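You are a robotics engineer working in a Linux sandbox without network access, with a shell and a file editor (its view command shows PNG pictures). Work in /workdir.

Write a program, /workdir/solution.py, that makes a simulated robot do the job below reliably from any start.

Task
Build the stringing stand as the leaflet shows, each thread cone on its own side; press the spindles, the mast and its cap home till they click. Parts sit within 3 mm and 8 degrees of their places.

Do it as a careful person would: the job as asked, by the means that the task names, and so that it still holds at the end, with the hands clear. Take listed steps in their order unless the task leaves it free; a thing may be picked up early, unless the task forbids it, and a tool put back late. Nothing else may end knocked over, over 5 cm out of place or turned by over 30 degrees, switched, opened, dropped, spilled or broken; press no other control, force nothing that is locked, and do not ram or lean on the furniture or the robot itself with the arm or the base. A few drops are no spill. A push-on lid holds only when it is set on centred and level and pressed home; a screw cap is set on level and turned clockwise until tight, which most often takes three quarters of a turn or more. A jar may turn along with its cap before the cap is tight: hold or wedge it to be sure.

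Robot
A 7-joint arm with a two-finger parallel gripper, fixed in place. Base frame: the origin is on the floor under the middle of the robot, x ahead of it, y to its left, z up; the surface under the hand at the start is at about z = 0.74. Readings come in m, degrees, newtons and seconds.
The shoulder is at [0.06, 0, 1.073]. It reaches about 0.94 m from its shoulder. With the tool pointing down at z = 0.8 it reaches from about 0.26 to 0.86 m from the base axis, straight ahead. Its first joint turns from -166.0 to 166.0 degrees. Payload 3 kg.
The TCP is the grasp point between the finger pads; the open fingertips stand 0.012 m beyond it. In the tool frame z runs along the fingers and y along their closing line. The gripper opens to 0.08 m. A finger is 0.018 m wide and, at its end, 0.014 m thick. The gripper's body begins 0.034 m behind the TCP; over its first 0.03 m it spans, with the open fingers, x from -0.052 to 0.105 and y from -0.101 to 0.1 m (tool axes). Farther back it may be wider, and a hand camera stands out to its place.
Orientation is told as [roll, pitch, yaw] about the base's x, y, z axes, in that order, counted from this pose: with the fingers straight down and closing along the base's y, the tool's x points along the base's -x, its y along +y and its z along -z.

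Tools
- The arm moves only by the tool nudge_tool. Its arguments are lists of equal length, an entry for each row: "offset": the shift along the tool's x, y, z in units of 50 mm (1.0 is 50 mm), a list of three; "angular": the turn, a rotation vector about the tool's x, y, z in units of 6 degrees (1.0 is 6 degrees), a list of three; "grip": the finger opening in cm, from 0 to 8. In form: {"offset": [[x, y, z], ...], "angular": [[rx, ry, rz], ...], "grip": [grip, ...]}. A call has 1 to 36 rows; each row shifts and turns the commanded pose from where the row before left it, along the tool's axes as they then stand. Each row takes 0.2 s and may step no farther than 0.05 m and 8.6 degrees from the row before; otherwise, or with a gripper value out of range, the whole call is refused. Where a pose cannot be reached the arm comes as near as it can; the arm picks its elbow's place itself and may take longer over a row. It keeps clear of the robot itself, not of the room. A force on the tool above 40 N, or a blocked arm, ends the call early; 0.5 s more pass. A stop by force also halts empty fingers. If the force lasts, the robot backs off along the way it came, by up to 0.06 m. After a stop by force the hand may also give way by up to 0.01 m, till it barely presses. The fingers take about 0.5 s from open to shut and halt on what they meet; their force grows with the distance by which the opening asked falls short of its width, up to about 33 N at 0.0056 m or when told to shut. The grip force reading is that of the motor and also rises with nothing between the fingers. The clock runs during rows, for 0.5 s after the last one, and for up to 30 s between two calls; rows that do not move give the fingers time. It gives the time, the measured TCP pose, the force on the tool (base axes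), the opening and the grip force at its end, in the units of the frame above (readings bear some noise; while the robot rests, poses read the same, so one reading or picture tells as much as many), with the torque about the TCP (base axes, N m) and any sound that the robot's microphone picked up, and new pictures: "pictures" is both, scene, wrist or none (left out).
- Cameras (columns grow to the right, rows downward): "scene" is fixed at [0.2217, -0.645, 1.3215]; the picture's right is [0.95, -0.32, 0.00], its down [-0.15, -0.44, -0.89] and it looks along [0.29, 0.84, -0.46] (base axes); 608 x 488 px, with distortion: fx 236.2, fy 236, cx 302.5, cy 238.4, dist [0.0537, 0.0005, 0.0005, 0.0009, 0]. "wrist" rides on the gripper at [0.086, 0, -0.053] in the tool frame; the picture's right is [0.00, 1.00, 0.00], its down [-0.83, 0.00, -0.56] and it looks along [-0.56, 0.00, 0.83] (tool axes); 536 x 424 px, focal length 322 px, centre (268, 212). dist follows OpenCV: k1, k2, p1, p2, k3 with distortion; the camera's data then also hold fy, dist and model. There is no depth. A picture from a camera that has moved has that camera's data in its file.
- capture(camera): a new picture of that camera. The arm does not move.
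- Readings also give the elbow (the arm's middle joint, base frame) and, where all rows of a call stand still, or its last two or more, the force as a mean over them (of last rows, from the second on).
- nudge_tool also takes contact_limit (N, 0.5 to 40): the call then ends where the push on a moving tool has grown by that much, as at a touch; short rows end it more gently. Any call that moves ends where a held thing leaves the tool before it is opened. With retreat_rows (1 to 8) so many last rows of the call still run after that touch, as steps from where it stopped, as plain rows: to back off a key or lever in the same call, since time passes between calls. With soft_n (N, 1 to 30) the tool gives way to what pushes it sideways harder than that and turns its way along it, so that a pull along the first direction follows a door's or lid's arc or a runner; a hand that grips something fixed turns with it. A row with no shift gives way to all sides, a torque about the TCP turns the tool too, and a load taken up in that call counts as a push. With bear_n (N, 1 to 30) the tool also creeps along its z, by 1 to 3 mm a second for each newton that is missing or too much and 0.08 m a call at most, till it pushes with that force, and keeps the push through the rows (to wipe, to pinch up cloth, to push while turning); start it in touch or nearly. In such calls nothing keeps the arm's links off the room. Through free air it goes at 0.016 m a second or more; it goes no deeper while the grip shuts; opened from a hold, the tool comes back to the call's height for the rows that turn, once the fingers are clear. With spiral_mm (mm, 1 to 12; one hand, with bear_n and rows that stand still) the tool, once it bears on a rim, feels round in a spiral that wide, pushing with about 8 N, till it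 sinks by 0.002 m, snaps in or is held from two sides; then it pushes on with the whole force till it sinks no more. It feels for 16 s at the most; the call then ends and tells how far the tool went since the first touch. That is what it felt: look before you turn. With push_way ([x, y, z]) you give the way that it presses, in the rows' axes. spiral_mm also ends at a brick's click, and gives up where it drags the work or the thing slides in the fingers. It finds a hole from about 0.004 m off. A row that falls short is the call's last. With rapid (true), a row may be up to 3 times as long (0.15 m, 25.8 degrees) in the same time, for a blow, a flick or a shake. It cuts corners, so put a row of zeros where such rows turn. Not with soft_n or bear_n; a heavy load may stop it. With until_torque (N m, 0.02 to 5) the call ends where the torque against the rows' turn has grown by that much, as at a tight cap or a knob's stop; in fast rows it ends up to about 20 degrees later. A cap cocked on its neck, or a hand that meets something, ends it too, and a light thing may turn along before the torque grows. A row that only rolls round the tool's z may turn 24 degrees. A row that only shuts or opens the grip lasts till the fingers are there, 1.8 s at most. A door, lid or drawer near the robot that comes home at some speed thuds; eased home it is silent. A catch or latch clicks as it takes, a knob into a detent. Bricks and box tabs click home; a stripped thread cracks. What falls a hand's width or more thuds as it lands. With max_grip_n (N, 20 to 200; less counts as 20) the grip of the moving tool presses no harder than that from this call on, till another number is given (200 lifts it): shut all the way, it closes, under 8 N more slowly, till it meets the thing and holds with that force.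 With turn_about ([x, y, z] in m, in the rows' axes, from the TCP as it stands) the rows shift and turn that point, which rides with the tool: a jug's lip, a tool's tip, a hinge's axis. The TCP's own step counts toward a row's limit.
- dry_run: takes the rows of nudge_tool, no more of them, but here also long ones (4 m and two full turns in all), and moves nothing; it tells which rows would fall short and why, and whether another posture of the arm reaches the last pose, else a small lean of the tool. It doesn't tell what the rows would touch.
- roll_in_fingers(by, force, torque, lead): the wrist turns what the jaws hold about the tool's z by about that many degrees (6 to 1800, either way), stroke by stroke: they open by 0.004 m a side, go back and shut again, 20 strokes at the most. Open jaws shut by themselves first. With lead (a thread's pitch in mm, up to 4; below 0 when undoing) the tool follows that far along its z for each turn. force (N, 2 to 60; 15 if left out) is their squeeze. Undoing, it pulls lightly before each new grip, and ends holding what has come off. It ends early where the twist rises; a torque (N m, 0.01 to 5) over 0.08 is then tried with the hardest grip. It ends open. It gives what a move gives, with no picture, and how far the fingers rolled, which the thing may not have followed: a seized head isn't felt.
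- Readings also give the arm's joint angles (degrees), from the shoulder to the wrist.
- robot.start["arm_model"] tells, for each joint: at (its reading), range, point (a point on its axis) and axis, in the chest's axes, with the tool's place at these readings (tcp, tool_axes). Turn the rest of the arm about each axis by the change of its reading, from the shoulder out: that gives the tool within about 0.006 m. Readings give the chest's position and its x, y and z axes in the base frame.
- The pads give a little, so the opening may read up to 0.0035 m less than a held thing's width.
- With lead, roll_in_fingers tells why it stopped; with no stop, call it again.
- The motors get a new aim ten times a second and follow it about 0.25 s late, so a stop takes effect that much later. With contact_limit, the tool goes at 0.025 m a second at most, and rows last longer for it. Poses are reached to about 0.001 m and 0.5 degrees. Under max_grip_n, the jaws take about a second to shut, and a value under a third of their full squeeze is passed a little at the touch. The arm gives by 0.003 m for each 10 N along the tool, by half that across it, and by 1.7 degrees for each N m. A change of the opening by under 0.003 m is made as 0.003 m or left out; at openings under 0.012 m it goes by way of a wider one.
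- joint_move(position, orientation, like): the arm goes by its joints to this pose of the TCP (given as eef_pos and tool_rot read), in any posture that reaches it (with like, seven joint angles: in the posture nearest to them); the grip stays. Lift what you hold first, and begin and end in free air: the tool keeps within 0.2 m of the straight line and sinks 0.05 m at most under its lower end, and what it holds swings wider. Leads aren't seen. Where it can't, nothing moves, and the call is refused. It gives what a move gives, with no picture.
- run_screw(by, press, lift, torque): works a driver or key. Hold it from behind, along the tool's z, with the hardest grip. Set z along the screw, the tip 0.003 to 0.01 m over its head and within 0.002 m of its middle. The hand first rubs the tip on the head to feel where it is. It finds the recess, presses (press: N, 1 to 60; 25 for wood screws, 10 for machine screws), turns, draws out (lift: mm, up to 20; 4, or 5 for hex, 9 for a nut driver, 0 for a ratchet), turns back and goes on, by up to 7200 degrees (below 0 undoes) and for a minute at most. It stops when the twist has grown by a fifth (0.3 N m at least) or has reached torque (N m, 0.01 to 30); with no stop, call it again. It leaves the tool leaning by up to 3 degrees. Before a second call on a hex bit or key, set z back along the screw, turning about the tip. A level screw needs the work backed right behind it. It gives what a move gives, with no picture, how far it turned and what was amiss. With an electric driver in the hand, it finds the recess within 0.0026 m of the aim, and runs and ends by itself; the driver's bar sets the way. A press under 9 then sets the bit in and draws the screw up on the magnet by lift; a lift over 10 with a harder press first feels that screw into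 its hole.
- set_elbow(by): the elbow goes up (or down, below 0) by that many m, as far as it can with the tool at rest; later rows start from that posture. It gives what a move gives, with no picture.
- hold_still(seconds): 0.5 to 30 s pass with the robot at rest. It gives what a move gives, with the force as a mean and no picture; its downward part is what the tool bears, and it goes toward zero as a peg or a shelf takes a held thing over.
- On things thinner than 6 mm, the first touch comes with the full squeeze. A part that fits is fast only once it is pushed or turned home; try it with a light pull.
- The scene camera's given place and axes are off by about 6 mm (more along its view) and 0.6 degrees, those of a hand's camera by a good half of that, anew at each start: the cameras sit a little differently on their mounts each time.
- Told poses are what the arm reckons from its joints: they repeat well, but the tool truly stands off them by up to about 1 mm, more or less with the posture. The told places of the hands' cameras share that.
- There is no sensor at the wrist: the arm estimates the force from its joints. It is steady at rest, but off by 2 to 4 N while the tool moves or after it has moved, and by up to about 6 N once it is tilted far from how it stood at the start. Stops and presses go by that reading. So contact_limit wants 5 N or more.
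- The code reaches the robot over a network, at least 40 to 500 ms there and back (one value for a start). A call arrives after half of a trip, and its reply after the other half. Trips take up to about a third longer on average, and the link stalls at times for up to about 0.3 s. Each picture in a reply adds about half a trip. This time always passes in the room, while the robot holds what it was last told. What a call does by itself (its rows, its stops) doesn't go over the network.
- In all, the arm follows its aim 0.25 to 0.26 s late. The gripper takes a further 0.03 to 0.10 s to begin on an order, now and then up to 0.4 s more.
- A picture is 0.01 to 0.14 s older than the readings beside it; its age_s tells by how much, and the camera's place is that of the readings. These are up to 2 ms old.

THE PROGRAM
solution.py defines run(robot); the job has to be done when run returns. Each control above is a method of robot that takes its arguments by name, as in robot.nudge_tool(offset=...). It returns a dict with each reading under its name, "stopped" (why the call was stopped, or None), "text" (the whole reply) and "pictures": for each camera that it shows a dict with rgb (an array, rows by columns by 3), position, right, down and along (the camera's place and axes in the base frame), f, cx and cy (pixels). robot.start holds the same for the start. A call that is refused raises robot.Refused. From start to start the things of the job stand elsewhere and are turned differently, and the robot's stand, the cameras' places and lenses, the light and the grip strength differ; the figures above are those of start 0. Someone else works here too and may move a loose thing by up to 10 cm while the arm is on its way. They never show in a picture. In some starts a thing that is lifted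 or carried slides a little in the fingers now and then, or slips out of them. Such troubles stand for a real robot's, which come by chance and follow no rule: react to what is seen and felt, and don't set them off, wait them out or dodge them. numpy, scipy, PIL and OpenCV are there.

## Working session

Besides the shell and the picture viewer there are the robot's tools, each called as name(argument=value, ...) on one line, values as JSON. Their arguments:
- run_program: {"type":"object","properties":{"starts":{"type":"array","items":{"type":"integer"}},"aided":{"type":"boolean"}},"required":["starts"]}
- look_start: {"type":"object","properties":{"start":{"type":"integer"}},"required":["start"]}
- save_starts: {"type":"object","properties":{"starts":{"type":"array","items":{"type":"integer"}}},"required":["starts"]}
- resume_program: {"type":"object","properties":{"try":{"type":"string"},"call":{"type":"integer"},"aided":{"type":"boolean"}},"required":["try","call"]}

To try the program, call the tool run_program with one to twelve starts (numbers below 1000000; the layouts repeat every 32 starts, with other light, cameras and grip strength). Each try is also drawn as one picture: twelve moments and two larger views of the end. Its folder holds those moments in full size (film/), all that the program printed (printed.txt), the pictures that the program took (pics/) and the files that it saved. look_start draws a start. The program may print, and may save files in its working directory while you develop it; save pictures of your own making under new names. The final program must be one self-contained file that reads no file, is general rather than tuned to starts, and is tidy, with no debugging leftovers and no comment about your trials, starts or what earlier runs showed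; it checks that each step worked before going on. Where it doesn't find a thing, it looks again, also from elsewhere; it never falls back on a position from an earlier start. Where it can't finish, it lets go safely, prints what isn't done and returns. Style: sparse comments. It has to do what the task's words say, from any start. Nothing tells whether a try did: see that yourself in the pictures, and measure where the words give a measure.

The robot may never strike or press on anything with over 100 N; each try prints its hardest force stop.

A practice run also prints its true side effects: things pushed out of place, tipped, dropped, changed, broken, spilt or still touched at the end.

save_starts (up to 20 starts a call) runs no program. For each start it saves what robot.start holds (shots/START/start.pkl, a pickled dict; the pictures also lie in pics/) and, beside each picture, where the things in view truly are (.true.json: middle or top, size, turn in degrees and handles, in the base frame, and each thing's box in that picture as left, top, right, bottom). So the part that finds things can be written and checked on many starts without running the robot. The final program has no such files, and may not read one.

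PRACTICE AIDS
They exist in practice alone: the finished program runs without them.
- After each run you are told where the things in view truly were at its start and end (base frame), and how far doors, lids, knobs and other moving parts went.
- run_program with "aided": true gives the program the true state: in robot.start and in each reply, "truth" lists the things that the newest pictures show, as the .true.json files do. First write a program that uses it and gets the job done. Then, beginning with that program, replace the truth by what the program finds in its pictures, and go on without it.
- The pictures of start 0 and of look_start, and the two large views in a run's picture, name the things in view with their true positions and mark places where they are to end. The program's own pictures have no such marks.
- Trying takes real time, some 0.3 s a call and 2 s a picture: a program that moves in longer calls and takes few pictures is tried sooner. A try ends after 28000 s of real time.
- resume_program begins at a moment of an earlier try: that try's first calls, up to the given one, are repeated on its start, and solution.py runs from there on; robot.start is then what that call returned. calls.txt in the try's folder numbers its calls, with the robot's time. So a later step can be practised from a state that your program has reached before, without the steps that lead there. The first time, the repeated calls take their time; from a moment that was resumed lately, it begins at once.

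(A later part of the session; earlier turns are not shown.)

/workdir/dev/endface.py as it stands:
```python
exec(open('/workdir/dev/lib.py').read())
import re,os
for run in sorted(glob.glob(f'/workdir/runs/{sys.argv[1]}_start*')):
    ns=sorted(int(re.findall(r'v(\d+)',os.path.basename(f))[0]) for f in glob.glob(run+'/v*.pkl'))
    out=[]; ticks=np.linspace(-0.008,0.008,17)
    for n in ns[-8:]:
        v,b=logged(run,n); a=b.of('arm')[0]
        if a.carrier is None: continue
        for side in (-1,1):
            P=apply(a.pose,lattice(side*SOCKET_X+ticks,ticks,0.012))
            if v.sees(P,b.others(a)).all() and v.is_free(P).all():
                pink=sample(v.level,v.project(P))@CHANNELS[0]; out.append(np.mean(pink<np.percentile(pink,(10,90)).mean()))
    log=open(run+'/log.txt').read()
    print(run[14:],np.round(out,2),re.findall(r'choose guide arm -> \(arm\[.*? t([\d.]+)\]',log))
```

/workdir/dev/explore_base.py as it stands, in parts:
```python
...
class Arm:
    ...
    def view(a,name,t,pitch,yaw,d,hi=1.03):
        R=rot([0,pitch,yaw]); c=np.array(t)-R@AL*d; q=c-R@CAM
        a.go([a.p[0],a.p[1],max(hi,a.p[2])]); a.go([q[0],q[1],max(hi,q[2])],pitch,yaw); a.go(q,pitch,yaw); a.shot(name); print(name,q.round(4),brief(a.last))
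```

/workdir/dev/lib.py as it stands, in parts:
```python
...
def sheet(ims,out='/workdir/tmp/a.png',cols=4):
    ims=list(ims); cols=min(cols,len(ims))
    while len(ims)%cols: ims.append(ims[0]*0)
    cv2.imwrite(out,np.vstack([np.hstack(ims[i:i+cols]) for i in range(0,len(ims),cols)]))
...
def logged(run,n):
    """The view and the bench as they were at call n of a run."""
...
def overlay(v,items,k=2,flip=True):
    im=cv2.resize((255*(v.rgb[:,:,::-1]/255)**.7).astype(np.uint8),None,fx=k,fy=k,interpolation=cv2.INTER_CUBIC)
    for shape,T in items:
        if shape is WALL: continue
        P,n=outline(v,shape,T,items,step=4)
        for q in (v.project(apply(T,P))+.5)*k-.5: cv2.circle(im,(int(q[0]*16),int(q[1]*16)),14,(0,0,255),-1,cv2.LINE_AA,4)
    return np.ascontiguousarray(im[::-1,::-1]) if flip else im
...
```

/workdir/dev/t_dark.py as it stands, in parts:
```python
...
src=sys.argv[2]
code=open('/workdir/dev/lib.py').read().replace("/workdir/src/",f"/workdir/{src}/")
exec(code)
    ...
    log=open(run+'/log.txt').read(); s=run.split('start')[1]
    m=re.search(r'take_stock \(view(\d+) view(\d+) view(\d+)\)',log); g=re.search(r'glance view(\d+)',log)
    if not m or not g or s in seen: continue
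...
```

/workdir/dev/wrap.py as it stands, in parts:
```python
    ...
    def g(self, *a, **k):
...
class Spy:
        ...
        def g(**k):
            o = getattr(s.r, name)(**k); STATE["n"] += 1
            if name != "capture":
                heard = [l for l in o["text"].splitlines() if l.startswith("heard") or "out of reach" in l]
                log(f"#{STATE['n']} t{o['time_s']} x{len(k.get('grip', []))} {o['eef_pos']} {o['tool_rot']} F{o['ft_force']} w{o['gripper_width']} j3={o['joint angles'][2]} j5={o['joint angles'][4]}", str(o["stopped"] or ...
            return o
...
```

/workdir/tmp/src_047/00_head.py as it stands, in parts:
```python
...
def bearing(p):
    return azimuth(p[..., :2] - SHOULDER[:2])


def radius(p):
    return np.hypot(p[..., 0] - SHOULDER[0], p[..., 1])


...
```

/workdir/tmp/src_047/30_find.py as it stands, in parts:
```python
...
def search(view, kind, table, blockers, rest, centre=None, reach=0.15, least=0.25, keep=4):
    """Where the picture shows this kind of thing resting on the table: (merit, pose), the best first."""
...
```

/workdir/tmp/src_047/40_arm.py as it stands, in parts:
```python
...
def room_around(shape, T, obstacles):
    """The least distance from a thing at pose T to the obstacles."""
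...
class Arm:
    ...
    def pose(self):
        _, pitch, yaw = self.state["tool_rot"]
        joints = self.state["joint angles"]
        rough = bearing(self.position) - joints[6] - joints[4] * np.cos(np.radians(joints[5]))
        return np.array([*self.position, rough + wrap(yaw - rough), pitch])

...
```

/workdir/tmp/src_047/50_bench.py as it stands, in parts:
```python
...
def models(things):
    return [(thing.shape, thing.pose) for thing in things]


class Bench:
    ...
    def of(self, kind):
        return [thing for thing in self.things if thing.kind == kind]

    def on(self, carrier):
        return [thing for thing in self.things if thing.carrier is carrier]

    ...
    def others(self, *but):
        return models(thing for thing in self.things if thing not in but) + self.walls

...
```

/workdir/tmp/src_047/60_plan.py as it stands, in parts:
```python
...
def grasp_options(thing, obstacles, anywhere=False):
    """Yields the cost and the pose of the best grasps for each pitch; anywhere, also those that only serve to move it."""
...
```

run_program(starts=[30,9,76,21,1056,5,16,155])

```text
start 30: the program ran to its end; ended at 1065 s after 431 calls; force stops 0; side effects: none; picture: runs/047_start30/film.png
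truly, at the start (base frame, m): stringing stand base middle [0.261, 0.41, 0.753], turned -50.0 degrees; cone seat middle [0.35, 0.524, 0.751], turned 65.0 degrees; lime thread cone middle [0.589, 0.497, 0.798], turned 61.0 degrees; cone seat middle [0.219, 0.795, 0.751], turned -180.0 degrees; violet thread cone middle [0.327, 0.744, 0.798], turned 64.0 degrees; thread guide arm middle [0.539, 0.319, 0.746], turned 127.0 degrees; small bead cup middle [0.469, 0.607, 0.753], turned 45.0 degrees; cone spindle middle [0.642, 0.422, 0.803], turned -58.0 degrees; cone spindle middle [0.671, 0.375, 0.803], turned -58.0 degrees; square mast middle [0.7, 0.328, 0.85], turned -58.0 degrees; mast cap middle [0.8, 0.417, 0.75], turned -8.0 degrees
truly, at the end (base frame, m): stringing stand base middle [0.261, 0.41, 0.753], turned -50.0 degrees; lime thread cone middle [0.231, 0.478, 0.835], turned 52.0 degrees; violet thread cone middle [0.322, 0.369, 0.835], turned -42.0 degrees; thread guide arm middle [0.277, 0.422, 0.932], turned -50.0 degrees; small bead cup middle [0.234, 0.388, 0.761], turned -23.0 degrees; square mast middle [0.277, 0.423, 0.849], turned 39.0 degrees; mast cap middle [0.277, 0.423, 0.948], turned -77.0 degrees
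The stand is built.
431 calls 113 pics 1439s cpu 283s

start 9: the program ran to its end; ended at 1109 s after 424 calls; force stops 0; side effects: none; picture: runs/047_start9/film.png
truly, at the start (base frame, m): stringing stand base middle [0.687, 0.204, 0.753], turned 68.0 degrees; cone seat middle [0.495, 0.136, 0.751], turned 148.0 degrees; lime thread cone middle [0.648, 0.418, 0.798], turned -88.0 degrees; cone seat middle [0.701, 0.569, 0.751], turned -47.0 degrees; violet thread cone middle [0.503, 0.372, 0.798], turned -79.0 degrees; thread guide arm middle [0.52, -0.042, 0.746], turned -52.0 degrees; small bead cup middle [0.514, 0.515, 0.753], turned -24.0 degrees; cone spindle middle [0.679, -0.057, 0.803], turned -89.0 degrees; cone spindle middle [0.68, -0.112, 0.803], turned -89.0 degrees; square mast middle [0.681, -0.167, 0.85], turned -89.0 degrees; mast cap middle [0.813, -0.089, 0.75], turned 23.0 degrees
truly, at the end (base frame, m): stringing stand base middle [0.687, 0.204, 0.753], turned 68.0 degrees; lime thread cone middle [0.643, 0.147, 0.835], turned -139.0 degrees; violet thread cone middle [0.694, 0.275, 0.835], turned -84.0 degrees; thread guide arm middle [0.669, 0.212, 0.932], turned 68.0 degrees; small bead cup middle [0.719, 0.191, 0.761], turned 15.0 degrees; square mast middle [0.668, 0.212, 0.849], turned -22.0 degrees; mast cap middle [0.668, 0.212, 0.948], turned 175.0 degrees; stringing stand leaflet middle [0.944, 0.172, 0.873], turned -99.0 degrees
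The stand is built.
424 calls 112 pics 1471s cpu 336s

start 76: the program ran to its end; ended at 1022 s after 439 calls; force stops 0; side effects: none; picture: runs/047_start76/film.png
truly, at the start (base frame, m): stringing stand base middle [0.451, 0.238, 0.753], turned -140.0 degrees; cone seat middle [0.218, 0.482, 0.751], turned 145.0 degrees; lime thread cone middle [0.405, 0.459, 0.798], turned -69.0 degrees; cone seat middle [0.287, 0.584, 0.751], turned -118.0 degrees; violet thread cone middle [0.543, 0.535, 0.798], turned -124.0 degrees; thread guide arm middle [0.671, 0.192, 0.746], turned 165.0 degrees; small bead cup middle [0.389, 0.607, 0.753], turned -9.0 degrees; cone spindle middle [0.728, 0.297, 0.803], turned -13.0 degrees; cone spindle middle [0.782, 0.284, 0.803], turned -13.0 degrees; square mast middle [0.836, 0.272, 0.85], turned -13.0 degrees; mast cap middle [0.333, 0.401, 0.75], turned 146.0 degrees
truly, at the end (base frame, m): stringing stand base middle [0.451, 0.238, 0.753], turned -140.0 degrees; cone seat middle [0.517, 0.268, 0.777], turned 104.0 degrees; lime thread cone middle [0.518, 0.269, 0.835], turned -91.0 degrees; cone seat middle [0.41, 0.177, 0.777], turned 153.0 degrees; violet thread cone middle [0.41, 0.178, 0.835], turned 179.0 degrees; thread guide arm middle [0.464, 0.223, 0.932], turned -140.0 degrees; small bead cup middle [0.429, 0.265, 0.761], turned -17.0 degrees; square mast middle [0.464, 0.223, 0.849], turned -140.0 degrees; mast cap middle [0.464, 0.223, 0.948], turned 114.0 degrees
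The stand is built.
439 calls 115 pics 1407s cpu 297s

start 21: the program ran to its end; ended at 1014 s after 432 calls; force stops 0; side effects: none; picture: runs/047_start21/film.png
truly, at the start (base frame, m): stringing stand base middle [0.352, -0.43, 0.753], turned -140.0 degrees; cone seat middle [0.536, -0.372, 0.751], turned -39.0 degrees; lime thread cone middle [0.309, -0.149, 0.798], turned 19.0 degrees; cone seat middle [0.649, -0.2, 0.751], turned 106.0 degrees; violet thread cone middle [0.482, -0.485, 0.798], turned -113.0 degrees; thread guide arm middle [0.12, -0.555, 0.746], turned 48.0 degrees; small bead cup middle [0.561, -0.127, 0.753], turned -81.0 degrees; cone spindle middle [0.295, -0.643, 0.803], turned -158.0 degrees; cone spindle middle [0.244, -0.663, 0.803], turned -158.0 degrees; square mast middle [0.192, -0.683, 0.85], turned -158.0 degrees; mast cap middle [0.22, -0.354, 0.75], turned -46.0 degrees; stringing stand leaflet middle [0.603, -0.611, 0.873], turned -135.0 degrees; spindle block middle [0.244, -0.663, 0.754], turned -158.0 degrees
truly, at the end (base frame, m): stringing stand base middle [0.352, -0.43, 0.753], turned -140.0 degrees; cone seat middle [0.312, -0.491, 0.777], turned -112.0 degrees; lime thread cone middle [0.419, -0.401, 0.835], turned 13.0 degrees; cone seat middle [0.418, -0.401, 0.777], turned 83.0 degrees; violet thread cone middle [0.313, -0.491, 0.835], turned 179.0 degrees; thread guide arm middle [0.365, -0.446, 0.932], turned 40.0 degrees; small bead cup middle [0.33, -0.404, 0.761], turned 153.0 degrees; square mast middle [0.365, -0.446, 0.849], turned -140.0 degrees; mast cap middle [0.365, -0.446, 0.948], turned 48.0 degrees
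#75 take_hold: it is not where it was
The stand is built.
432 calls 112 pics 1301s cpu 268s

start 1056: the program ran to its end; ended at 1188 s after 477 calls; force stops 0; side effects: none; picture: runs/047_start1056/film.png
truly, at the start (base frame, m): stringing stand base middle [0.532, 0.428, 0.753], turned 35.0 degrees; cone seat middle [0.422, 0.239, 0.751], turned -130.0 degrees; lime thread cone middle [0.418, 0.554, 0.798], turned 134.0 degrees; cone seat middle [0.268, 0.363, 0.751], turned 162.0 degrees; violet thread cone middle [0.468, 0.678, 0.798], turned 0.0 degrees; thread guide arm middle [0.699, 0.092, 0.746], turned -65.0 degrees; small bead cup middle [0.217, 0.615, 0.753], turned 33.0 degrees; cone spindle middle [0.681, 0.312, 0.803], turned -27.0 degrees; cone spindle middle [0.73, 0.288, 0.803], turned -27.0 degrees; square mast middle [0.779, 0.263, 0.85], turned -27.0 degrees; mast cap middle [0.607, 0.248, 0.75], turned -69.0 degrees; spindle block middle [0.73, 0.288, 0.754], turned -27.0 degrees
truly, at the end (base frame, m): stringing stand base middle [0.532, 0.428, 0.753], turned 35.0 degrees; lime thread cone middle [0.464, 0.405, 0.835], turned 122.0 degrees; violet thread cone middle [0.578, 0.486, 0.835], turned -89.0 degrees; thread guide arm middle [0.521, 0.444, 0.932], turned 34.0 degrees; small bead cup middle [0.552, 0.399, 0.761], turned 2.0 degrees; square mast middle [0.521, 0.444, 0.849], turned -146.0 degrees; mast cap middle [0.521, 0.444, 0.948], turned -38.0 degrees; stringing stand leaflet middle [0.826, 0.493, 0.873], turned -46.0 degrees; spindle block middle [0.73, 0.287, 0.754], turned -27.0 degrees
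#218 travel: it slipped in the fingers
#390 travel: it slipped in the fingers
The stand is built.
477 calls 126 pics 1494s cpu 296s

start 5: the program ran to its end; ended at 1106 s after 452 calls; force stops 0; side effects: none; picture: runs/047_start5/film.png
truly, at the start (base frame, m): stringing stand base middle [0.667, -0.155, 0.753], turned 83.0 degrees; cone seat middle [0.439, -0.193, 0.751], turned 85.0 degrees; lime thread cone middle [0.637, 0.275, 0.798], turned -29.0 degrees; cone seat middle [0.532, 0.025, 0.751], turned -81.0 degrees; violet thread cone middle [0.76, 0.159, 0.798], turned -113.0 degrees; thread guide arm middle [0.573, -0.37, 0.746], turned 168.0 degrees; small bead cup middle [0.538, 0.15, 0.753], turned 149.0 degrees; cone spindle middle [0.727, -0.33, 0.803], turned -94.0 degrees; cone spindle middle [0.724, -0.385, 0.803], turned -94.0 degrees; square mast middle [0.72, -0.44, 0.85], turned -94.0 degrees; mast cap middle [0.553, -0.072, 0.75], turned -175.0 degrees
truly, at the end (base frame, m): stringing stand base middle [0.667, -0.155, 0.753], turned 84.0 degrees; cone seat middle [0.639, -0.222, 0.777], turned 79.0 degrees; lime thread cone middle [0.64, -0.222, 0.835], turned -75.0 degrees; cone seat middle [0.655, -0.084, 0.777], turned -32.0 degrees; violet thread cone middle [0.654, -0.084, 0.835], turned -159.0 degrees; thread guide arm middle [0.647, -0.153, 0.932], turned -97.0 degrees; small bead cup middle [0.702, -0.158, 0.761], turned -137.0 degrees; square mast middle [0.647, -0.153, 0.849], turned 174.0 degrees; mast cap middle [0.647, -0.153, 0.948], turned 143.0 degrees
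#367 pick: it slipped in the fingers
The stand is built.
452 calls 119 pics 1546s cpu 357s

start 16: the program ran to its end; ended at 1118 s after 480 calls; force stops 0; side effects: none; picture: runs/047_start16/film.png
truly, at the start (base frame, m): stringing stand base middle [0.536, -0.103, 0.753], turned -44.0 degrees; cone seat middle [0.491, 0.314, 0.751], turned -23.0 degrees; lime thread cone middle [0.737, 0.224, 0.798], turned -90.0 degrees; cone seat middle [0.712, 0.117, 0.751], turned -110.0 degrees; violet thread cone middle [0.612, 0.192, 0.798], turned 72.0 degrees; thread guide arm middle [0.512, -0.366, 0.746], turned 160.0 degrees; small bead cup middle [0.733, 0.339, 0.753], turned -118.0 degrees; cone spindle middle [0.715, -0.288, 0.803], turned -69.0 degrees; cone spindle middle [0.734, -0.34, 0.803], turned -69.0 degrees; square mast middle [0.754, -0.391, 0.85], turned -69.0 degrees; mast cap middle [0.702, 0.007, 0.75], turned 6.0 degrees
truly, at the end (base frame, m): stringing stand base middle [0.536, -0.103, 0.753], turned -44.0 degrees; cone seat middle [0.5, -0.04, 0.777], turned -74.0 degrees; lime thread cone middle [0.501, -0.04, 0.835], turned -86.0 degrees; cone seat middle [0.6, -0.138, 0.777], turned -57.0 degrees; violet thread cone middle [0.6, -0.139, 0.835], turned 40.0 degrees; thread guide arm middle [0.55, -0.089, 0.932], turned -44.0 degrees; small bead cup middle [0.511, -0.129, 0.761], turned -166.0 degrees; square mast middle [0.55, -0.089, 0.849], turned 136.0 degrees; mast cap middle [0.55, -0.089, 0.948], turned -52.0 degrees
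#78 travel: it slipped in the fingers
#143 take_hold: it is not where it was
#240 travel: it slipped in the fingers
#355 travel: it slipped in the fingers
The stand is built.
480 calls 127 pics 1412s cpu 299s

start 155: the program ran to its end; ended at 5558 s after 1456 calls; force stops 1, the hardest at 40 N; side effects: none; picture: runs/047_start155/film.png
truly, at the start (base frame, m): stringing stand base middle [0.57, -0.1, 0.753], turned -90.0 degrees; cone seat middle [0.655, 0.078, 0.751], turned 27.0 degrees; lime thread cone middle [0.366, 0.212, 0.798], turned -109.0 degrees; cone seat middle [0.686, -0.011, 0.751], turned -179.0 degrees; violet thread cone middle [0.521, 0.122, 0.798], turned 147.0 degrees; thread guide arm middle [0.392, -0.203, 0.746], turned 57.0 degrees; small bead cup middle [0.676, 0.226, 0.753], turned 155.0 degrees; cone spindle middle [0.613, -0.304, 0.803], turned -106.0 degrees; cone spindle middle [0.598, -0.357, 0.803], turned -106.0 degrees; square mast middle [0.583, -0.41, 0.85], turned -106.0 degrees; mast cap middle [0.648, -0.482, 0.75], turned 8.0 degrees
truly, at the end (base frame, m): 
#394 fetch: the hand can't get at it
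#426 travel: it slipped in the fingers
#567 fetch: the hand can't get at it
#709 fetch: the hand can't get at it
#853 fetch: the hand can't get at it
#998 fetch: the hand can't get at it
#1150 fetch: the hand can't get at it
#1304 fetch: the hand can't get at it
#1455 fetch: the hand can't get at it
Stopped: the hand can't get at it
Not done: mast cap (the hand can't get at it)
Not done: bead cup (not begun)
1456 calls 406 pics 5240s cpu 2525s
```

```bash
cd /workdir; OMP_NUM_THREADS=1 python3 dev/endface.py 047 | cut -c1-200; grep -v "riders" runs/047_start155/log.txt | awk '/carry_out guide arm/{f=1} f' | grep "choose\|take_hold\|put_down\|Trouble\|release\|drag\|unblock\|carry_out\|fit_near" | cut -c1-190 | awk '/carry_out mast cap/{f=1} f' | head -40
```

```text
047_start1056 [0.44 0.47 0.45 0.49 0.46 0.48] ['0.0', '178.4', '0.0', '180.0', '90.0', '90.0', '90.0', '90.0', '0.0', '177.1', '90.0', '90.0', '90.0', '90.0', '90.0', '3.0']
047_start155 [0.47 0.47 0.5  0.46 0.47] ['0.0', '180.0', '90.0', '178.4', '90.0', '90.0', '90.0', '90.0', '0.0', '180.0', '90.0', '90.0', '90.0', '90.0', '0.0', '0.0']
047_start16 [0.44 0.44 0.47 0.48 0.5 ] ['0.0', '178.0', '0.0', '180.0', '90.0', '90.0', '90.0', '90.0', '0.0', '180.0', '180.0', '90.0', '90.0', '90.0', '90.0', '2.5']
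047_start21 [0.47 0.45 0.51 0.51] ['0.0', '177.6', '90.0', '90.0', '90.0', '90.0', '0.0', '178.5', '90.0', '177.7', '90.0', '0.0']
047_start30 [0.54 0.58 0.53 0.51] ['0.0', '180.0', '90.0', '90.0', '90.0', '90.0', '0.0', '180.0', '90.0', '90.0', '90.0', '90.0', '0.0', '0.0']
047_start5 [0.45 0.44 0.49 0.49] ['0.0', '177.1', '90.0', '90.0', '90.0', '90.0', '0.0', '180.0', '90.0', '90.0', '90.0', '90.0', '0.0', '0.0', '0.0', '0.0']
047_start76 [0.52 0.49 0.49 0.51 0.49 0.49] ['0.0', '180.0', '90.0', '90.0', '90.0', '90.0', '0.0', '180.0', '90.0', '90.0', '90.0', '90.0', '0.0', '0.0']
047_start9 [0.43 0.43 0.46 0.46 0.48] ['0.0', '180.0', '90.0', '90.0', '90.0', '90.0', '0.0', '178.5', '90.0', '90.0', '90.0', '90.0', '0.0', '0.0']
> carry_out mast cap
      choose mast cap -> (cap[0.6464 -0.4805 0.7400 y0.0 t0.0] (0.6464 -0.4805 0.7568 y-9.3 p5.0)) s0.59
      choose mast cap -> (cap[0.6478 -0.4808 0.7400 y0.0 t0.0] (0.6478 -0.4808 0.7580 y92.7 p15.0)) s0.65
        > take_hold cap[0.6478 -0.4808 0.7400 y0.0 t0.0] (0.6478 -0.4808 0.7580 y92.7 p15.0)
          fit_near view421 cap[0.6478 -0.4808 0.7400 y0.0 t0.0] -> (0.5384 [0.6472 -0.4813 0.7400 y0.0 t0.0]) s0.54
        !! Trouble travel it slipped in the fingers
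      choose mast cap -> (cap[0.6785 -0.5019 0.7400 y-0.2 t0.0] (0.6785 -0.5019 0.7585 y92.9 p20.0)) s0.54
      choose mast cap -> (cap[0.6717 -0.5341 0.7571 y177.9 t180.0] None) s0.37
      > unblock cap[0.6717 -0.5341 0.7571 y177.9 t180.0]
      > drag cap[0.6717 -0.5341 0.7571 y177.9 t180.0]
      choose mast cap -> (cap[0.6717 -0.5341 0.7571 y177.9 t180.0] None) s0.37
      choose mast cap -> (cap[0.7005 -0.5350 0.7573 y178.9 t180.0] None) s0.36
      > unblock cap[0.7005 -0.5350 0.7573 y178.9 t180.0]
      > drag cap[0.7005 -0.5350 0.7573 y178.9 t180.0]
      choose mast cap -> (cap[0.7005 -0.5350 0.7573 y178.9 t180.0] None) s0.36
      choose mast cap -> (cap[0.6878 -0.5303 0.7568 y-180.0 t180.0] None) s0.33
      > unblock cap[0.6878 -0.5303 0.7568 y-180.0 t180.0]
      > drag cap[0.6878 -0.5303 0.7568 y-180.0 t180.0]
      choose mast cap -> (cap[0.6878 -0.5303 0.7568 y-180.0 t180.0] None) s0.33
      choose mast cap -> (cap[0.7130 -0.5181 0.7567 y-179.8 t180.0] None) s0.35
      > unblock cap[0.7130 -0.5181 0.7567 y-179.8 t180.0]
      > drag cap[0.7130 -0.5181 0.7567 y-179.8 t180.0]
      choose mast cap -> (cap[0.7130 -0.5181 0.7567 y-179.8 t180.0] None) s0.35
      choose mast cap -> (cap[0.7419 -0.5180 0.7570 y-177.7 t178.5] None) s0.38
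      > unblock cap[0.7419 -0.5180 0.7570 y-177.7 t178.5]
      > drag cap[0.7419 -0.5180 0.7570 y-177.7 t178.5]
      choose mast cap -> (cap[0.7419 -0.5180 0.7570 y-177.7 t178.5] None) s0.38
      choose mast cap -> (cap[0.7677 -0.5041 0.7560 y176.9 t178.5] None) s0.37
      > unblock cap[0.7677 -0.5041 0.7560 y176.9 t178.5]
      > drag cap[0.7677 -0.5041 0.7560 y176.9 t178.5]
      choose mast cap -> (cap[0.7677 -0.5041 0.7560 y176.9 t178.5] None) s0.37
      choose mast cap -> (cap[0.7455 -0.5194 0.7571 y178.2 t180.0] None) s0.38
      > unblock cap[0.7455 -0.5194 0.7571 y178.2 t180.0]
      > drag cap[0.7455 -0.5194 0.7571 y178.2 t180.0]
      !! Trouble fetch the hand can't get at it
      choose mast cap -> (cap[0.7455 -0.5194 0.7571 y178.2 t180.0] None) s0.38
      choose mast cap -> (cap[0.7245 -0.5061 0.7562 y176.7 t180.0] None) s0.37
      > unblock cap[0.7245 -0.5061 0.7562 y176.7 t180.0]
      > drag cap[0.7245 -0.5061 0.7562 y176.7 t180.0]
      choose mast cap -> (cap[0.7245 -0.5061 0.7562 y176.7 t180.0] None) s0.37
```

```bash
cd /workdir && grep -n "choose mast cap\|glance view" runs/047_start155/log.txt | awk '/0.6717/{f=1} f' | head -4 | cut -c1-150; cat > /tmp/v.py <<'EOF'
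exec(open('/workdir/dev/lib.py').read())
import re
log=open('/workdir/runs/047_start155/log.txt').read(); i=log.index('drag cap[0.6717'); n=int(re.search(r'glance view(\d+)',log[i:]).group(1))
v,b=logged('047_start155',n); c=b.of('cap')[0]; c.fell=True; print(n,c.pose[:3,3],radius(c.middle),bearing(c.middle),b.ahead,[w[1][:2,3] for w in b.walls])
print([(t.kind,round(room_around(c.shape,c.pose,models([t])),3)) for t in b.on(None) if t is not c],room_around(c.shape,c.pose,b.walls))
for name,oth in (('all',b.others(c)),('nowalls',b.others(c)[:-2])):
    print(name,[(round(k),round(g[3]-bearing(g)),g[4]) for k,g in grasp_options(c,oth,True)][::3])
sheet([overlay(v,b.others(),k=1),cv2.resize(cv2.imread(sorted(glob.glob('/workdir/runs/047_start155/film/*'))[1]),(536,424))])
EOF
python3 /tmp/v.py; grep -v "riders" runs/047_start21/log.txt | awk '/carry_out guide arm/{f=1} f' | grep "choose\|take_hold\|put_down\|Trouble\|release\|fit_held\|stopped" | cut -c1-190 | sed -n '22,42p'
```

```text
937:      choose mast cap -> (cap[0.6717 -0.5341 0.7571 y177.9 t180.0] None) s0.37
950:      choose mast cap -> (cap[0.6717 -0.5341 0.7571 y177.9 t180.0] None) s0.37
959:          > glance view449 cap[0.6717 -0.5341 0.7571 y177.9 t180.0]
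977:      choose mast cap -> (cap[0.7005 -0.5350 0.7573 y178.9 t180.0] None) s0.36
449 [ 0.67174927 -0.53410579  0.75706513] 0.8120998450448165 -41.12354669705915 -10.46736798092245 [array([-0.06064663, -0.65302641]), array([0.18064663, 0.65302641])]
[('leaflet', np.float64(0.258)), ('base', np.float64(0.309)), ('block', np.float64(0.096)), ('cup', np.float64(0.722))] 0.18801466350524298
all [(2, 138, np.float64(15.0)), (4, 156, np.float64(15.0)), (21, 138, np.float64(15.0)), (2, 168, np.float64(10.0)), (15, 138, np.float64(10.0)), (22, 168, np.float64(10.0)), (4, 138, np.float64(20.0)), (13, 144, np.float64(20.0)), (19, 174, np.float64(5.0)), (1, 144, np.float64(25.0)), (13, 138, np.float64(25.0)), (21, 144, np.float64(25.0)), (4, 132, np.float64(30.0)), (13, 144, np.float64(30.0)), (18, 6, np.float64(-5.0)), (2, 144, np.float64(35.0)), (13, 132, np.float64(35.0)), (22, 144, np.float64(35.0)), (5, 12, np.float64(-10.0)), (16, -42, np.float64(-10.0)), (3, 126, np.float64(40.0)), (6, 144, np.float64(40.0)), (22, 126, np.float64(40.0)), (3, -42, np.float64(-15.0)), (14, 18, np.float64(-15.0)), (22, -42, np.float64(-15.0)), (7, 126, np.float64(45.0)), (16, 144, np.float64(45.0)), (3, 30, np.float64(-20.0)), (6, -48, np.float64(-20.0)), (22, 30, np.float64(-20.0)), (11, 144, np.float64(50.0)), (18, 126, np.float64(50.0)), (26, -114, np.float64(50.0)), (7, 36, np.float64(-25.0)), (16, -48, np.float64(-25.0)), (24, 126, np.float64(55.0)), (28, -114, np.float64(55.0)), (13, 36, np.float64(-30.0)), (19, -48, np.float64(-30.0)), (31, 36, np.float64(-35.0))]
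nowalls [(2, 138, np.float64(15.0)), (4, 156, np.float64(15.0)), (21, 138, np.float64(15.0)), (2, 168, np.float64(10.0)), (15, 138, np.float64(10.0)), (22, 168, np.float64(10.0)), (4, 138, np.float64(20.0)), (13, 144, np.float64(20.0)), (19, 174, np.float64(5.0)), (1, 144, np.float64(25.0)), (13, 138, np.float64(25.0)), (21, 144, np.float64(25.0)), (4, 132, np.float64(30.0)), (13, 144, np.float64(30.0)), (18, 6, np.float64(-5.0)), (2, 144, np.float64(35.0)), (13, 132, np.float64(35.0)), (22, 144, np.float64(35.0)), (5, 12, np.float64(-10.0)), (16, -42, np.float64(-10.0)), (3, 126, np.float64(40.0)), (6, 144, np.float64(40.0)), (22, 126, np.float64(40.0)), (3, -42, np.float64(-15.0)), (14, 18, np.float64(-15.0)), (22, -42, np.float64(-15.0)), (7, 126, np.float64(45.0)), (16, 144, np.float64(45.0)), (3, 30, np.float64(-20.0)), (6, -48, np.float64(-20.0)), (22, 30, np.float64(-20.0)), (11, 144, np.float64(50.0)), (18, 126, np.float64(50.0)), (25, -114, np.float64(50.0)), (7, 36, np.float64(-25.0)), (16, -48, np.float64(-25.0)), (24, 126, np.float64(55.0)), (28, -114, np.float64(55.0)), (13, 36, np.float64(-30.0)), (19, -48, np.float64(-30.0)), (31, 36, np.float64(-35.0))]
          fit_held view276 arm[0.5135 -0.2534 0.7693 y150.6 t0.1] -> 0.5157 s0.10
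          #277 t623.0 x19 [0.5178, -0.2558, 0.7561] [-0.2, 40.2, -29.3] F[-1.5, -0.2, 5.6] w0.0216 j3=8.7 j5=-6.3 stopped in row 19: the force on the tool changed by as much as was asked; th
          > release arm[0.5138 -0.2536 0.7393 y150.6 t0.2] [0.5141 -0.2534 0.7400 y-29.2 t0.0] None
      choose guide arm -> (arm[0.5141 -0.2534 0.7400 y-29.2 t0.0] (0.5141 -0.2534 0.7560 y-29.2 p15.0)) s0.10
      choose guide arm -> (arm[0.5133 -0.2536 0.7513 y150.6 t178.5] None) s0.36
          > take_hold arm[0.5133 -0.2536 0.7513 y150.6 t178.5] (0.5132 -0.2538 0.7561 y-29.4 p40.0)
        > put_down arm[0.5129 -0.2534 0.7815 y150.6 t179.9] [0.5368 -0.2661 0.8250 y150.8 t90.0]
          fit_held view302 arm[0.5129 -0.2534 0.7815 y150.6 t179.9] -> 0.6645 s0.09
          fit_held view306 arm[0.5359 -0.2658 0.8541 y148.4 t89.9] -> 0.6707 s0.30
          #307 t726.3 x19 [0.5409, -0.269, 0.825] [0.4, -49.6, 150.5] F[-0.5, 0.3, 4.3] w0.0216 j3=22.5 j5=-14.1 stopped in row 19: the force on the tool changed by as much as was asked; the
          > release arm[0.5372 -0.2672 0.8248 y-129.5 t89.9] [0.5368 -0.2661 0.8250 y150.8 t90.0] None
      choose guide arm -> (arm[0.5368 -0.2661 0.8250 y150.8 t90.0] None) s0.30
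      choose guide arm -> (arm[0.4479 -0.2176 0.7511 y150.7 t177.7] None) s0.24
          > take_hold arm[0.4479 -0.2176 0.7511 y150.7 t177.7] (0.4477 -0.2179 0.7559 y-29.3 p35.0)
        > put_down arm[0.4476 -0.2183 0.7810 y150.8 t179.7] [0.4320 -0.2076 0.8250 y150.8 t90.0]
          fit_held view332 arm[0.4476 -0.2183 0.7810 y150.8 t179.7] -> 0.6848 s0.13
          fit_held view336 arm[0.4319 -0.2072 0.8548 y-97.2 t90.1] -> 0.6228 s0.34
          #337 t824.0 x19 [0.4365, -0.2095, 0.8246] [-0.4, -55.2, 151.3] F[-1.0, -0.1, 4.6] w0.0216 j3=9.8 j5=-4.4 stopped in row 19: the force on the tool changed by as much as was asked; t
          > release arm[0.4329 -0.2075 0.8247 y139.0 t89.7] [0.4320 -0.2076 0.8250 y150.8 t90.0] None
      choose guide arm -> (arm[0.4320 -0.2076 0.8250 y150.8 t90.0] None) s0.34
      choose guide arm -> (arm[0.4719 -0.2292 0.7397 y150.9 t0.0] (0.4719 -0.2292 0.7558 y-29.1 p15.0)) s0.23
```

View /workdir/tmp/a.png

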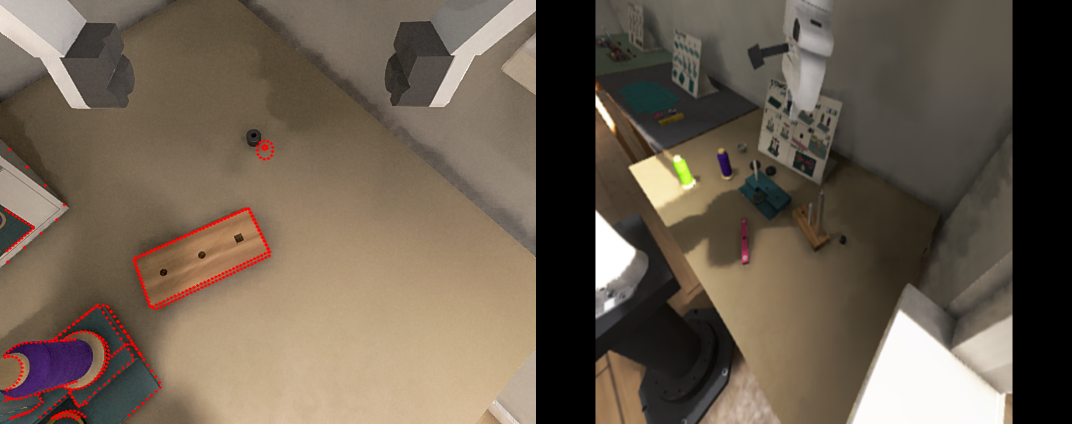

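```bash
cd /workdir && ls && cat mk.sh && wc -l src/* && cat src/60_plan.py
```

```text
dev
mk.sh
pics
runs
shots
solution.py
src
start0
tmp
cd /workdir; cat src/*.py "$@" > solution.py; python3 -c "import ast;ast.parse(open('/workdir/solution.py').read())"
  168 src/00_head.py
  104 src/10_shapes.py
  193 src/20_fit.py
  169 src/30_find.py
  269 src/40_arm.py
  252 src/50_bench.py
  250 src/60_plan.py
  487 src/70_job.py
 1892 total


# ---------------------------------------------------------------- choosing grips

# The width between the pads, the height of the grip, and how far the fingertips keep above the foot.
Grip = namedtuple("Grip", "width height toe")
GRIPS = {"spindle": Grip(0.013, 0.079, 0), "mast": Grip(0.0148, 0.17, 0), "seat": Grip(0.056, 0.005, 0.002),
         "lime": Grip(0.046, 0.091, 0), "violet": Grip(0.046, 0.091, 0), "arm": Grip(0.022, 0.006, 0.002),
         "cap": Grip(0.024, 0.009, 0.004), "cup": Grip(0.051, 0.02, 0.0115), "base": Grip(0.065, 0.02, 0.017)}
HOVER = 0.03
SPARE = 0.012
# The tilts at which a part may be let go: it settles upright, on its side or, the guide arm, on its end.
LAYINGS = {"spindle": (0, 90), "mast": (0, 90), "lime": (0, 10, 95), "violet": (0, 10, 95), "seat": (0, 20, 90, 95),
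           "arm": (0, 90, 180), "cap": (0, 20, 90, 110), "cup": (0, 20, 76, 100)}

# A part's place on the base, how far above it the part enters, where it is let go, and whether it clicks.
Step = namedtuple("Step", "name kind place entry drop clicks")


def on_deck(side, z):
    return frame((side * SOCKET_X, SOCKET_Y, z))


# The leaflet's steps. Seen from the cup's side, the lime cone stands on the left.
SIDES = (("lime", -1), ("violet", 1))
STEPS = ([Step(f"spindle for the {cone} cone", "spindle", on_deck(side, 0.011), 0.015, 0, True) for cone, side in SIDES]
         + [Step(f"seat for the {cone} cone", "seat", on_deck(side, DECK), 0.086, 0.043, False) for cone, side in SIDES]
         + [Step(f"{cone} cone", cone, on_deck(side, 0.037), 0.075, 0, False) for cone, side in SIDES]
         + [Step("mast", "mast", on_deck(0, 0.009), 0.017, 0, True),
            Step("guide arm", "arm", on_deck(0, 0.187), 0.021, 0, False),
            Step("mast cap", "cap", on_deck(0, 0.199), 0.009, 0, True),
            Step("bead cup", "cup", frame((0, RING_Y, 0.006)), 0.0093, 0, False)])


def stand_at(T, steps):
    return [(SHAPES["base"], T)] + [(SHAPES[step.kind], T @ step.place) for step in steps]


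def tool_at(pose):
    return frame(pose[:3], orientation(pose[3], pose[4]))


def squared(kind, lines):
    """Directions in a thing's frame, turned to the nearest along which the pads can hold it."""
    angles = azimuth(lines)
    return heading(angles - wrap(angles - 90, min(PERIOD[kind], 180)) if kind in PERIOD else angles)


def closings(kind, T, skew=4):
    """The yaws within the wrist's range at which the pads meet a thing less askew than that, and how askew."""
    ahead = bearing(T[:3, 3])
    square = azimuth(T[:3, 1]) - 90 if kind in PERIOD else azimuth(T[:3, 2]) if 3 < tilt_of(T) < 177 else ahead
    yaws = ahead + wrap(square - ahead, 6) + np.arange(-126, 217, 6)
    lines = heading(yaws + 90) @ T[:3, :3]
    askew = np.degrees(np.arccos((lines * squared(kind, lines)).sum(1).clip(-1, 1)))
    return yaws[askew < skew], askew[askew < skew]


def rise_over(shape, T, pose):
    """How far the hand rises from its grip till the fingertips are well over the thing."""
    return max(apply(T, shape.points)[:, 2].max() - pose[2], 0.008) + HOVER


def grip_point(kind):
    return np.array([0, 0.0325 * (kind == "base"), GRIPS[kind].height])


def held_by(tool, kind, T):
    """A thing's place in the tool's frame once the pads have squared and centred it, and the opening that passes it."""
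    place = inverse(tool) @ T
    skew = np.cross(place[:3, :3] @ squared(kind, place[1, :3]), [0, 1, 0])
    place = about(np.zeros(3), np.degrees(skew)) @ place
    aside = apply(place, grip_point(kind))[1]
    opening = GRIPS[kind].width + SPARE + 2 * abs(aside) + 0.02 * np.linalg.norm(skew)
    return frame((0, -aside, 0)) @ place, min(opening, 0.08)


def tip_reach(R, direction):
    """How far the fingertips stand beyond the TCP that way."""
    return np.maximum(0.012 * R[:, :, 2] @ direction, 0) + 0.0095 * np.abs(R[:, :, 0] @ direction)


def grasps(thing, yaws, pitch, offset=(0, 0, 0)):
    """The poses in which the hand closes on a thing, with the fingertips clear of its foot and of what it lies on."""
    grip, axis, R = GRIPS[thing.kind], thing.pose[:3, 2], orientation(yaws, pitch)
    point, height = apply(thing.pose, grip_point(thing.kind) + offset), grip.height + offset[2]
    end = height if axis[2] > 0 else thing.shape.high[2] - height
    underside = point[2] - 1 / max(abs(axis[2]) / end, 2 * np.hypot(*axis[:2]) / grip.width)
    points = point + np.maximum(grip.toe + tip_reach(R, -axis) - height, 0)[:, None] * axis
    points[:, 2] = np.maximum(points[:, 2], underside + 0.0015 + tip_reach(R, -UP))
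    return np.column_stack([points, yaws, np.full(len(yaws), pitch)])


def placing(held, target, yaw):
    """The pose with this yaw that brings a part, held thus in the tool's frame, to the target."""
    lean = np.arctan2(heading(yaw) @ target[:3, 2], target[2, 2])
    pitch = wrap(np.degrees(np.arctan2(held[0, 2], -held[2, 2]) + lean))
    return np.array([*(target[:3, 3] - orientation(yaw, pitch) @ held[:3, 3]), yaw, pitch])


def aligned_yaw(held, target):
    return yaw_of(target) - yaw_of(tool_at(placing(held, target, 0)) @ held)


def awkwardness(poses):
    return ((poses[:, 3] - bearing(poses) - 20) / 150) ** 2 + ((poses[:, 4] - 15) / 25) ** 2


def can_stand(held):
    """Whether a turn of the hand stands a part up that is held thus, with its foot in the camera's sight."""
    foot = held[:3, 3] - CAMERA
    return abs(placing(held, np.eye(4), 0)[4] - 3) < 61 and foot[0] < -0.05 * foot[2]


def best_placing(kind, held, target, rise, obstacles):
    """The cost and the pose in which a held part is best brought to the target."""
    if tilt_of(target) == 0 and not can_stand(held):
        return np.inf, None
    poses = np.array([placing(held, target, yaw) for yaw in closings(kind, target, 1)[0]]).reshape(-1, 5)
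    poses = poses[np.abs(poses[:, 4] - 3) < 61]
    if len(poses) == 0:
        return np.inf, None
    costs = strain(poses, rise, min(GRIPS[kind].width + SPARE, 0.08), obstacles) + awkwardness(poses)
    return costs.min(), poses[costs.argmin()]


def on_end(thing):
    return thing.kind == "arm" and abs(thing.pose[2, 0]) > 0.7


def grip_offsets(thing, pitch, anywhere):
    """Where along a thing, and how far aside and above, the hand may also close on it."""
    offsets = [(0, 0, 0)]
    if on_end(thing):
        # The bar is taken by its top, or from well aside by its middle.
        offsets = [(0.06 * np.sign(thing.pose[2, 0]) * (pitch > -45), 0, 0)]
    elif thing.kind == "arm":
        # Next to an obstacle the hand stands aside, and one finger draws the bar in.
        offsets = lattice((0, -0.06, 0.06) if anywhere else 0, (0, -0.024, 0.024), 0)
    elif thing.kind in ("spindle", "mast") and anywhere:
        offsets = lattice(0, 0, np.linspace(0, 0.025 - GRIPS[thing.kind].height, 4))
    lifts = [0] + [0.0015] * thing.fell + [0.006, 0.01] * (thing.fell and anywhere and thing.kind in ("cap", "cup"))
    return product(offsets, lifts)


def grasp_options(thing, obstacles, anywhere=False):
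    """Yields the cost and the pose of the best grasps for each pitch; anywhere, also those that only serve to move it."""
    body = hand_balls(0.08)
    body = np.vstack([body[body[:, 2] < -0.03], [*CAMERA, 0.035]])
    yaws, askew = closings(thing.kind, thing.pose, 20 if anywhere and thing.fell else 4)
    pitches = np.r_[-50, -20:21:5.0] if on_end(thing) else np.arange(-35, 56, 5.0)
    for pitch in sorted(pitches, key=lambda pitch: abs(pitch - 15)) if len(yaws) else ():
        for offset, lift in grip_offsets(thing, pitch, anywhere):
            poses = raised(grasps(thing, yaws, pitch, offset), lift)
            opening = held_by(tool_at(poses[askew.argmin()]), thing.kind, thing.pose)[1]
            costs = strain(poses, rise_over(thing.shape, thing.pose, poses[0]), opening, obstacles) + awkwardness(poses)
            costs += askew + 2000 * lift + 200 * np.abs(offset[:2]).sum()
            costs[clearance(poses, body, models([thing]))[0].min(1) < 0.001] = np.inf
            towards = heading(yaws) @ thing.pose[:3, 2] > 0
            sides = [np.where(towards == way, costs, np.inf) for way in (True, False)]
            for side in [costs] if tilt_of(thing.pose) < 4 else sides:
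                if side.min() < np.inf:
                    yield side.min(), poses[side.argmin()]


def best_transfer(thing, options, target, rise, obstacles):
    """Of these grasps the one from which a thing is best brought to the target, after its cost."""
    best = (np.inf, None)
    for cost, grasp in sorted(options, key=lambda option: option[0]):
        if cost < best[0]:
            cost += best_placing(thing.kind, held_by(tool_at(grasp), thing.kind, thing.pose)[0], target, rise, obstacles)[0]
            if cost < best[0]:
                best = (cost, grasp)
    return best


def cup_reaches(base, obstacles, at_most=20):
    """Whether the hand gets at the cup's ring once the stand is built at this pose."""
    cup, step = Thing("cup", standing(0.5, 0)), STEPS[-1]
    obstacles = obstacles + stand_at(base, STEPS[:-1])
    holds = (held_by(tool_at(grasps(cup, [0], pitch)[0]), "cup", cup.pose)[0] for pitch in (-20, 55, -25, -15, -30, 50))
    return any(best_placing("cup", held, base @ step.place, step.entry + HOVER, obstacles)[0] < at_most for held in holds)


def base_slide(base, others, lasting):
    """The grasp and the end pose of the shortest slide that brings the cup's ring within reach, or None."""
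    options = sorted(grasp_options(base, others), key=lambda option: option[0])[:4]
    ticks = np.arange(-0.18, 0.181, 0.02)
    changes = sorted(lattice(ticks, ticks, (0, -10, 10, -20, 20, -35, 35)), key=lambda v: np.linalg.norm(v * [1, 1, 0.002]))
    for room, (x, y, yaw) in product((0.03, 0.015), changes):
        T = standing(base.pose[0, 3] + x, base.pose[1, 3] + y, yaw_of(base.pose) + yaw)
        # The grip holds against the twist only while the base also slides along.
        if abs(yaw) > 300 * np.hypot(x, y) or not 0.43 < radius(T[:3, 3]) < 0.66:
            continue
        if not (room_around(base.shape, T, others) > room and cup_reaches(T, lasting, 17)):
            continue
        for _, grasp in options:
            way = between(grasp, carried(grasp, T @ inverse(base.pose)), 0.01)
            held = inverse(tool_at(grasp)) @ base.pose
            if strain(way, 0.04, 0.08, others).max() < np.inf and all(
                    room_around(base.shape, tool_at(pose) @ held, others) > 0.008 for pose in way):
                return grasp, way[-1]
    return None


def drag_plan(part, others):
    """The pose in which the shut fingertips rest on a low part, and the shift that draws it into the open, or None."""
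    def merit(way):
        room = room_around(part.shape, frame(way + UP * 0.004) @ part.pose, others)
        return min(room, 0.02) + 0.2 * abs(way @ part.pose[:3, 2]) + min(radius(top + way) - 0.42, 0)

    top = np.array([*part.middle[:2], apply(part.pose, part.shape.points)[:, 2].max()])
    ways, leads = circle(0.03, 0, n=12), (0, 0.15, 0.25)
    yaws, pitches = bearing(top) + np.arange(-105, 200, 15), (0, 15, -15, 28, -28)
    if part.kind == "arm" and abs(part.pose[2, 1]) > 0.7:
        # A bar on edge slides under flat fingertips, but their edge, set a little ahead, draws it over.
        yaws, pitches = azimuth(part.pose[:3, 2]) + np.arange(-360, 361, 180), (20, -20, 28, -28)
        ways, leads = 0.018 * heading(yaws[:2]), (0.12,)
    yaws, pitches, _ = lattice(yaws, pitches, 0).T
    R = orientation(yaws, pitches)
    lowest = 0.012 * R[:, :, 2] - 0.009 * R[:, :, 0] * np.sign(pitches)[:, None]
    for way, lead in product(sorted(ways, key=merit, reverse=True)[:4], leads) if top[2] < TABLE + 0.07 else ():
        poses = np.column_stack([top + lead * way - lowest, yaws, pitches])
        costs = sum(strain(poses + [*way * share, 0, 0], HOVER, 0, others) for share in (0, 1)) + (pitches / 10) ** 2
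        if costs.min() < np.inf:
            return poses[costs.argmin()], way
    return None


def rightable(part, obstacles):
    """Whether a lying part can be gripped so that a turn of the hand stands it up."""
    return any(can_stand(held_by(tool_at(grasp), part.kind, part.pose)[0])
               for _, grasp in grasp_options(part, obstacles, anywhere=True))


def layings(part, others, base, ahead):
    """Yields poses in which to put a part down, clear and within easy reach: upright first, then leaning, then lying."""
    obstacles = others + stand_at(base.pose, STEPS)
    # Face down, the guide arm is first stood on its end; from there it is turned round and then laid face up.
    face_down = part.kind == "arm" and tilt_of(part.pose) > 135
    for tilt in LAYINGS[part.kind]:
        reach = (0.42, 0.55) if (part.kind, tilt) == ("arm", 90) else (0.4, 0.67)
        spots = lattice(np.arange(*reach, 0.04), ahead + np.arange(-24, 25, 4), 0)
        for way in (180, 135, -135, 90, -90, 0) if tilt else (0,):
            poses = [standing(*polar(*spot)[:2], spot[1] + way) @ resting(part.kind, tilt) for spot in spots]
            rooms = [(room_around(part.shape, T, obstacles), T) for T in poses]
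            rooms.sort(key=lambda spot: apart(spot[1][:3, 3], part.middle) - 10 * min(spot[0], 0.11))
            for room, T in rooms[:8 if tilt else None]:
                if room > 0.02 and (tilt < 45 or face_down or rightable(Thing(part.kind, T), others)):
                    yield T
```

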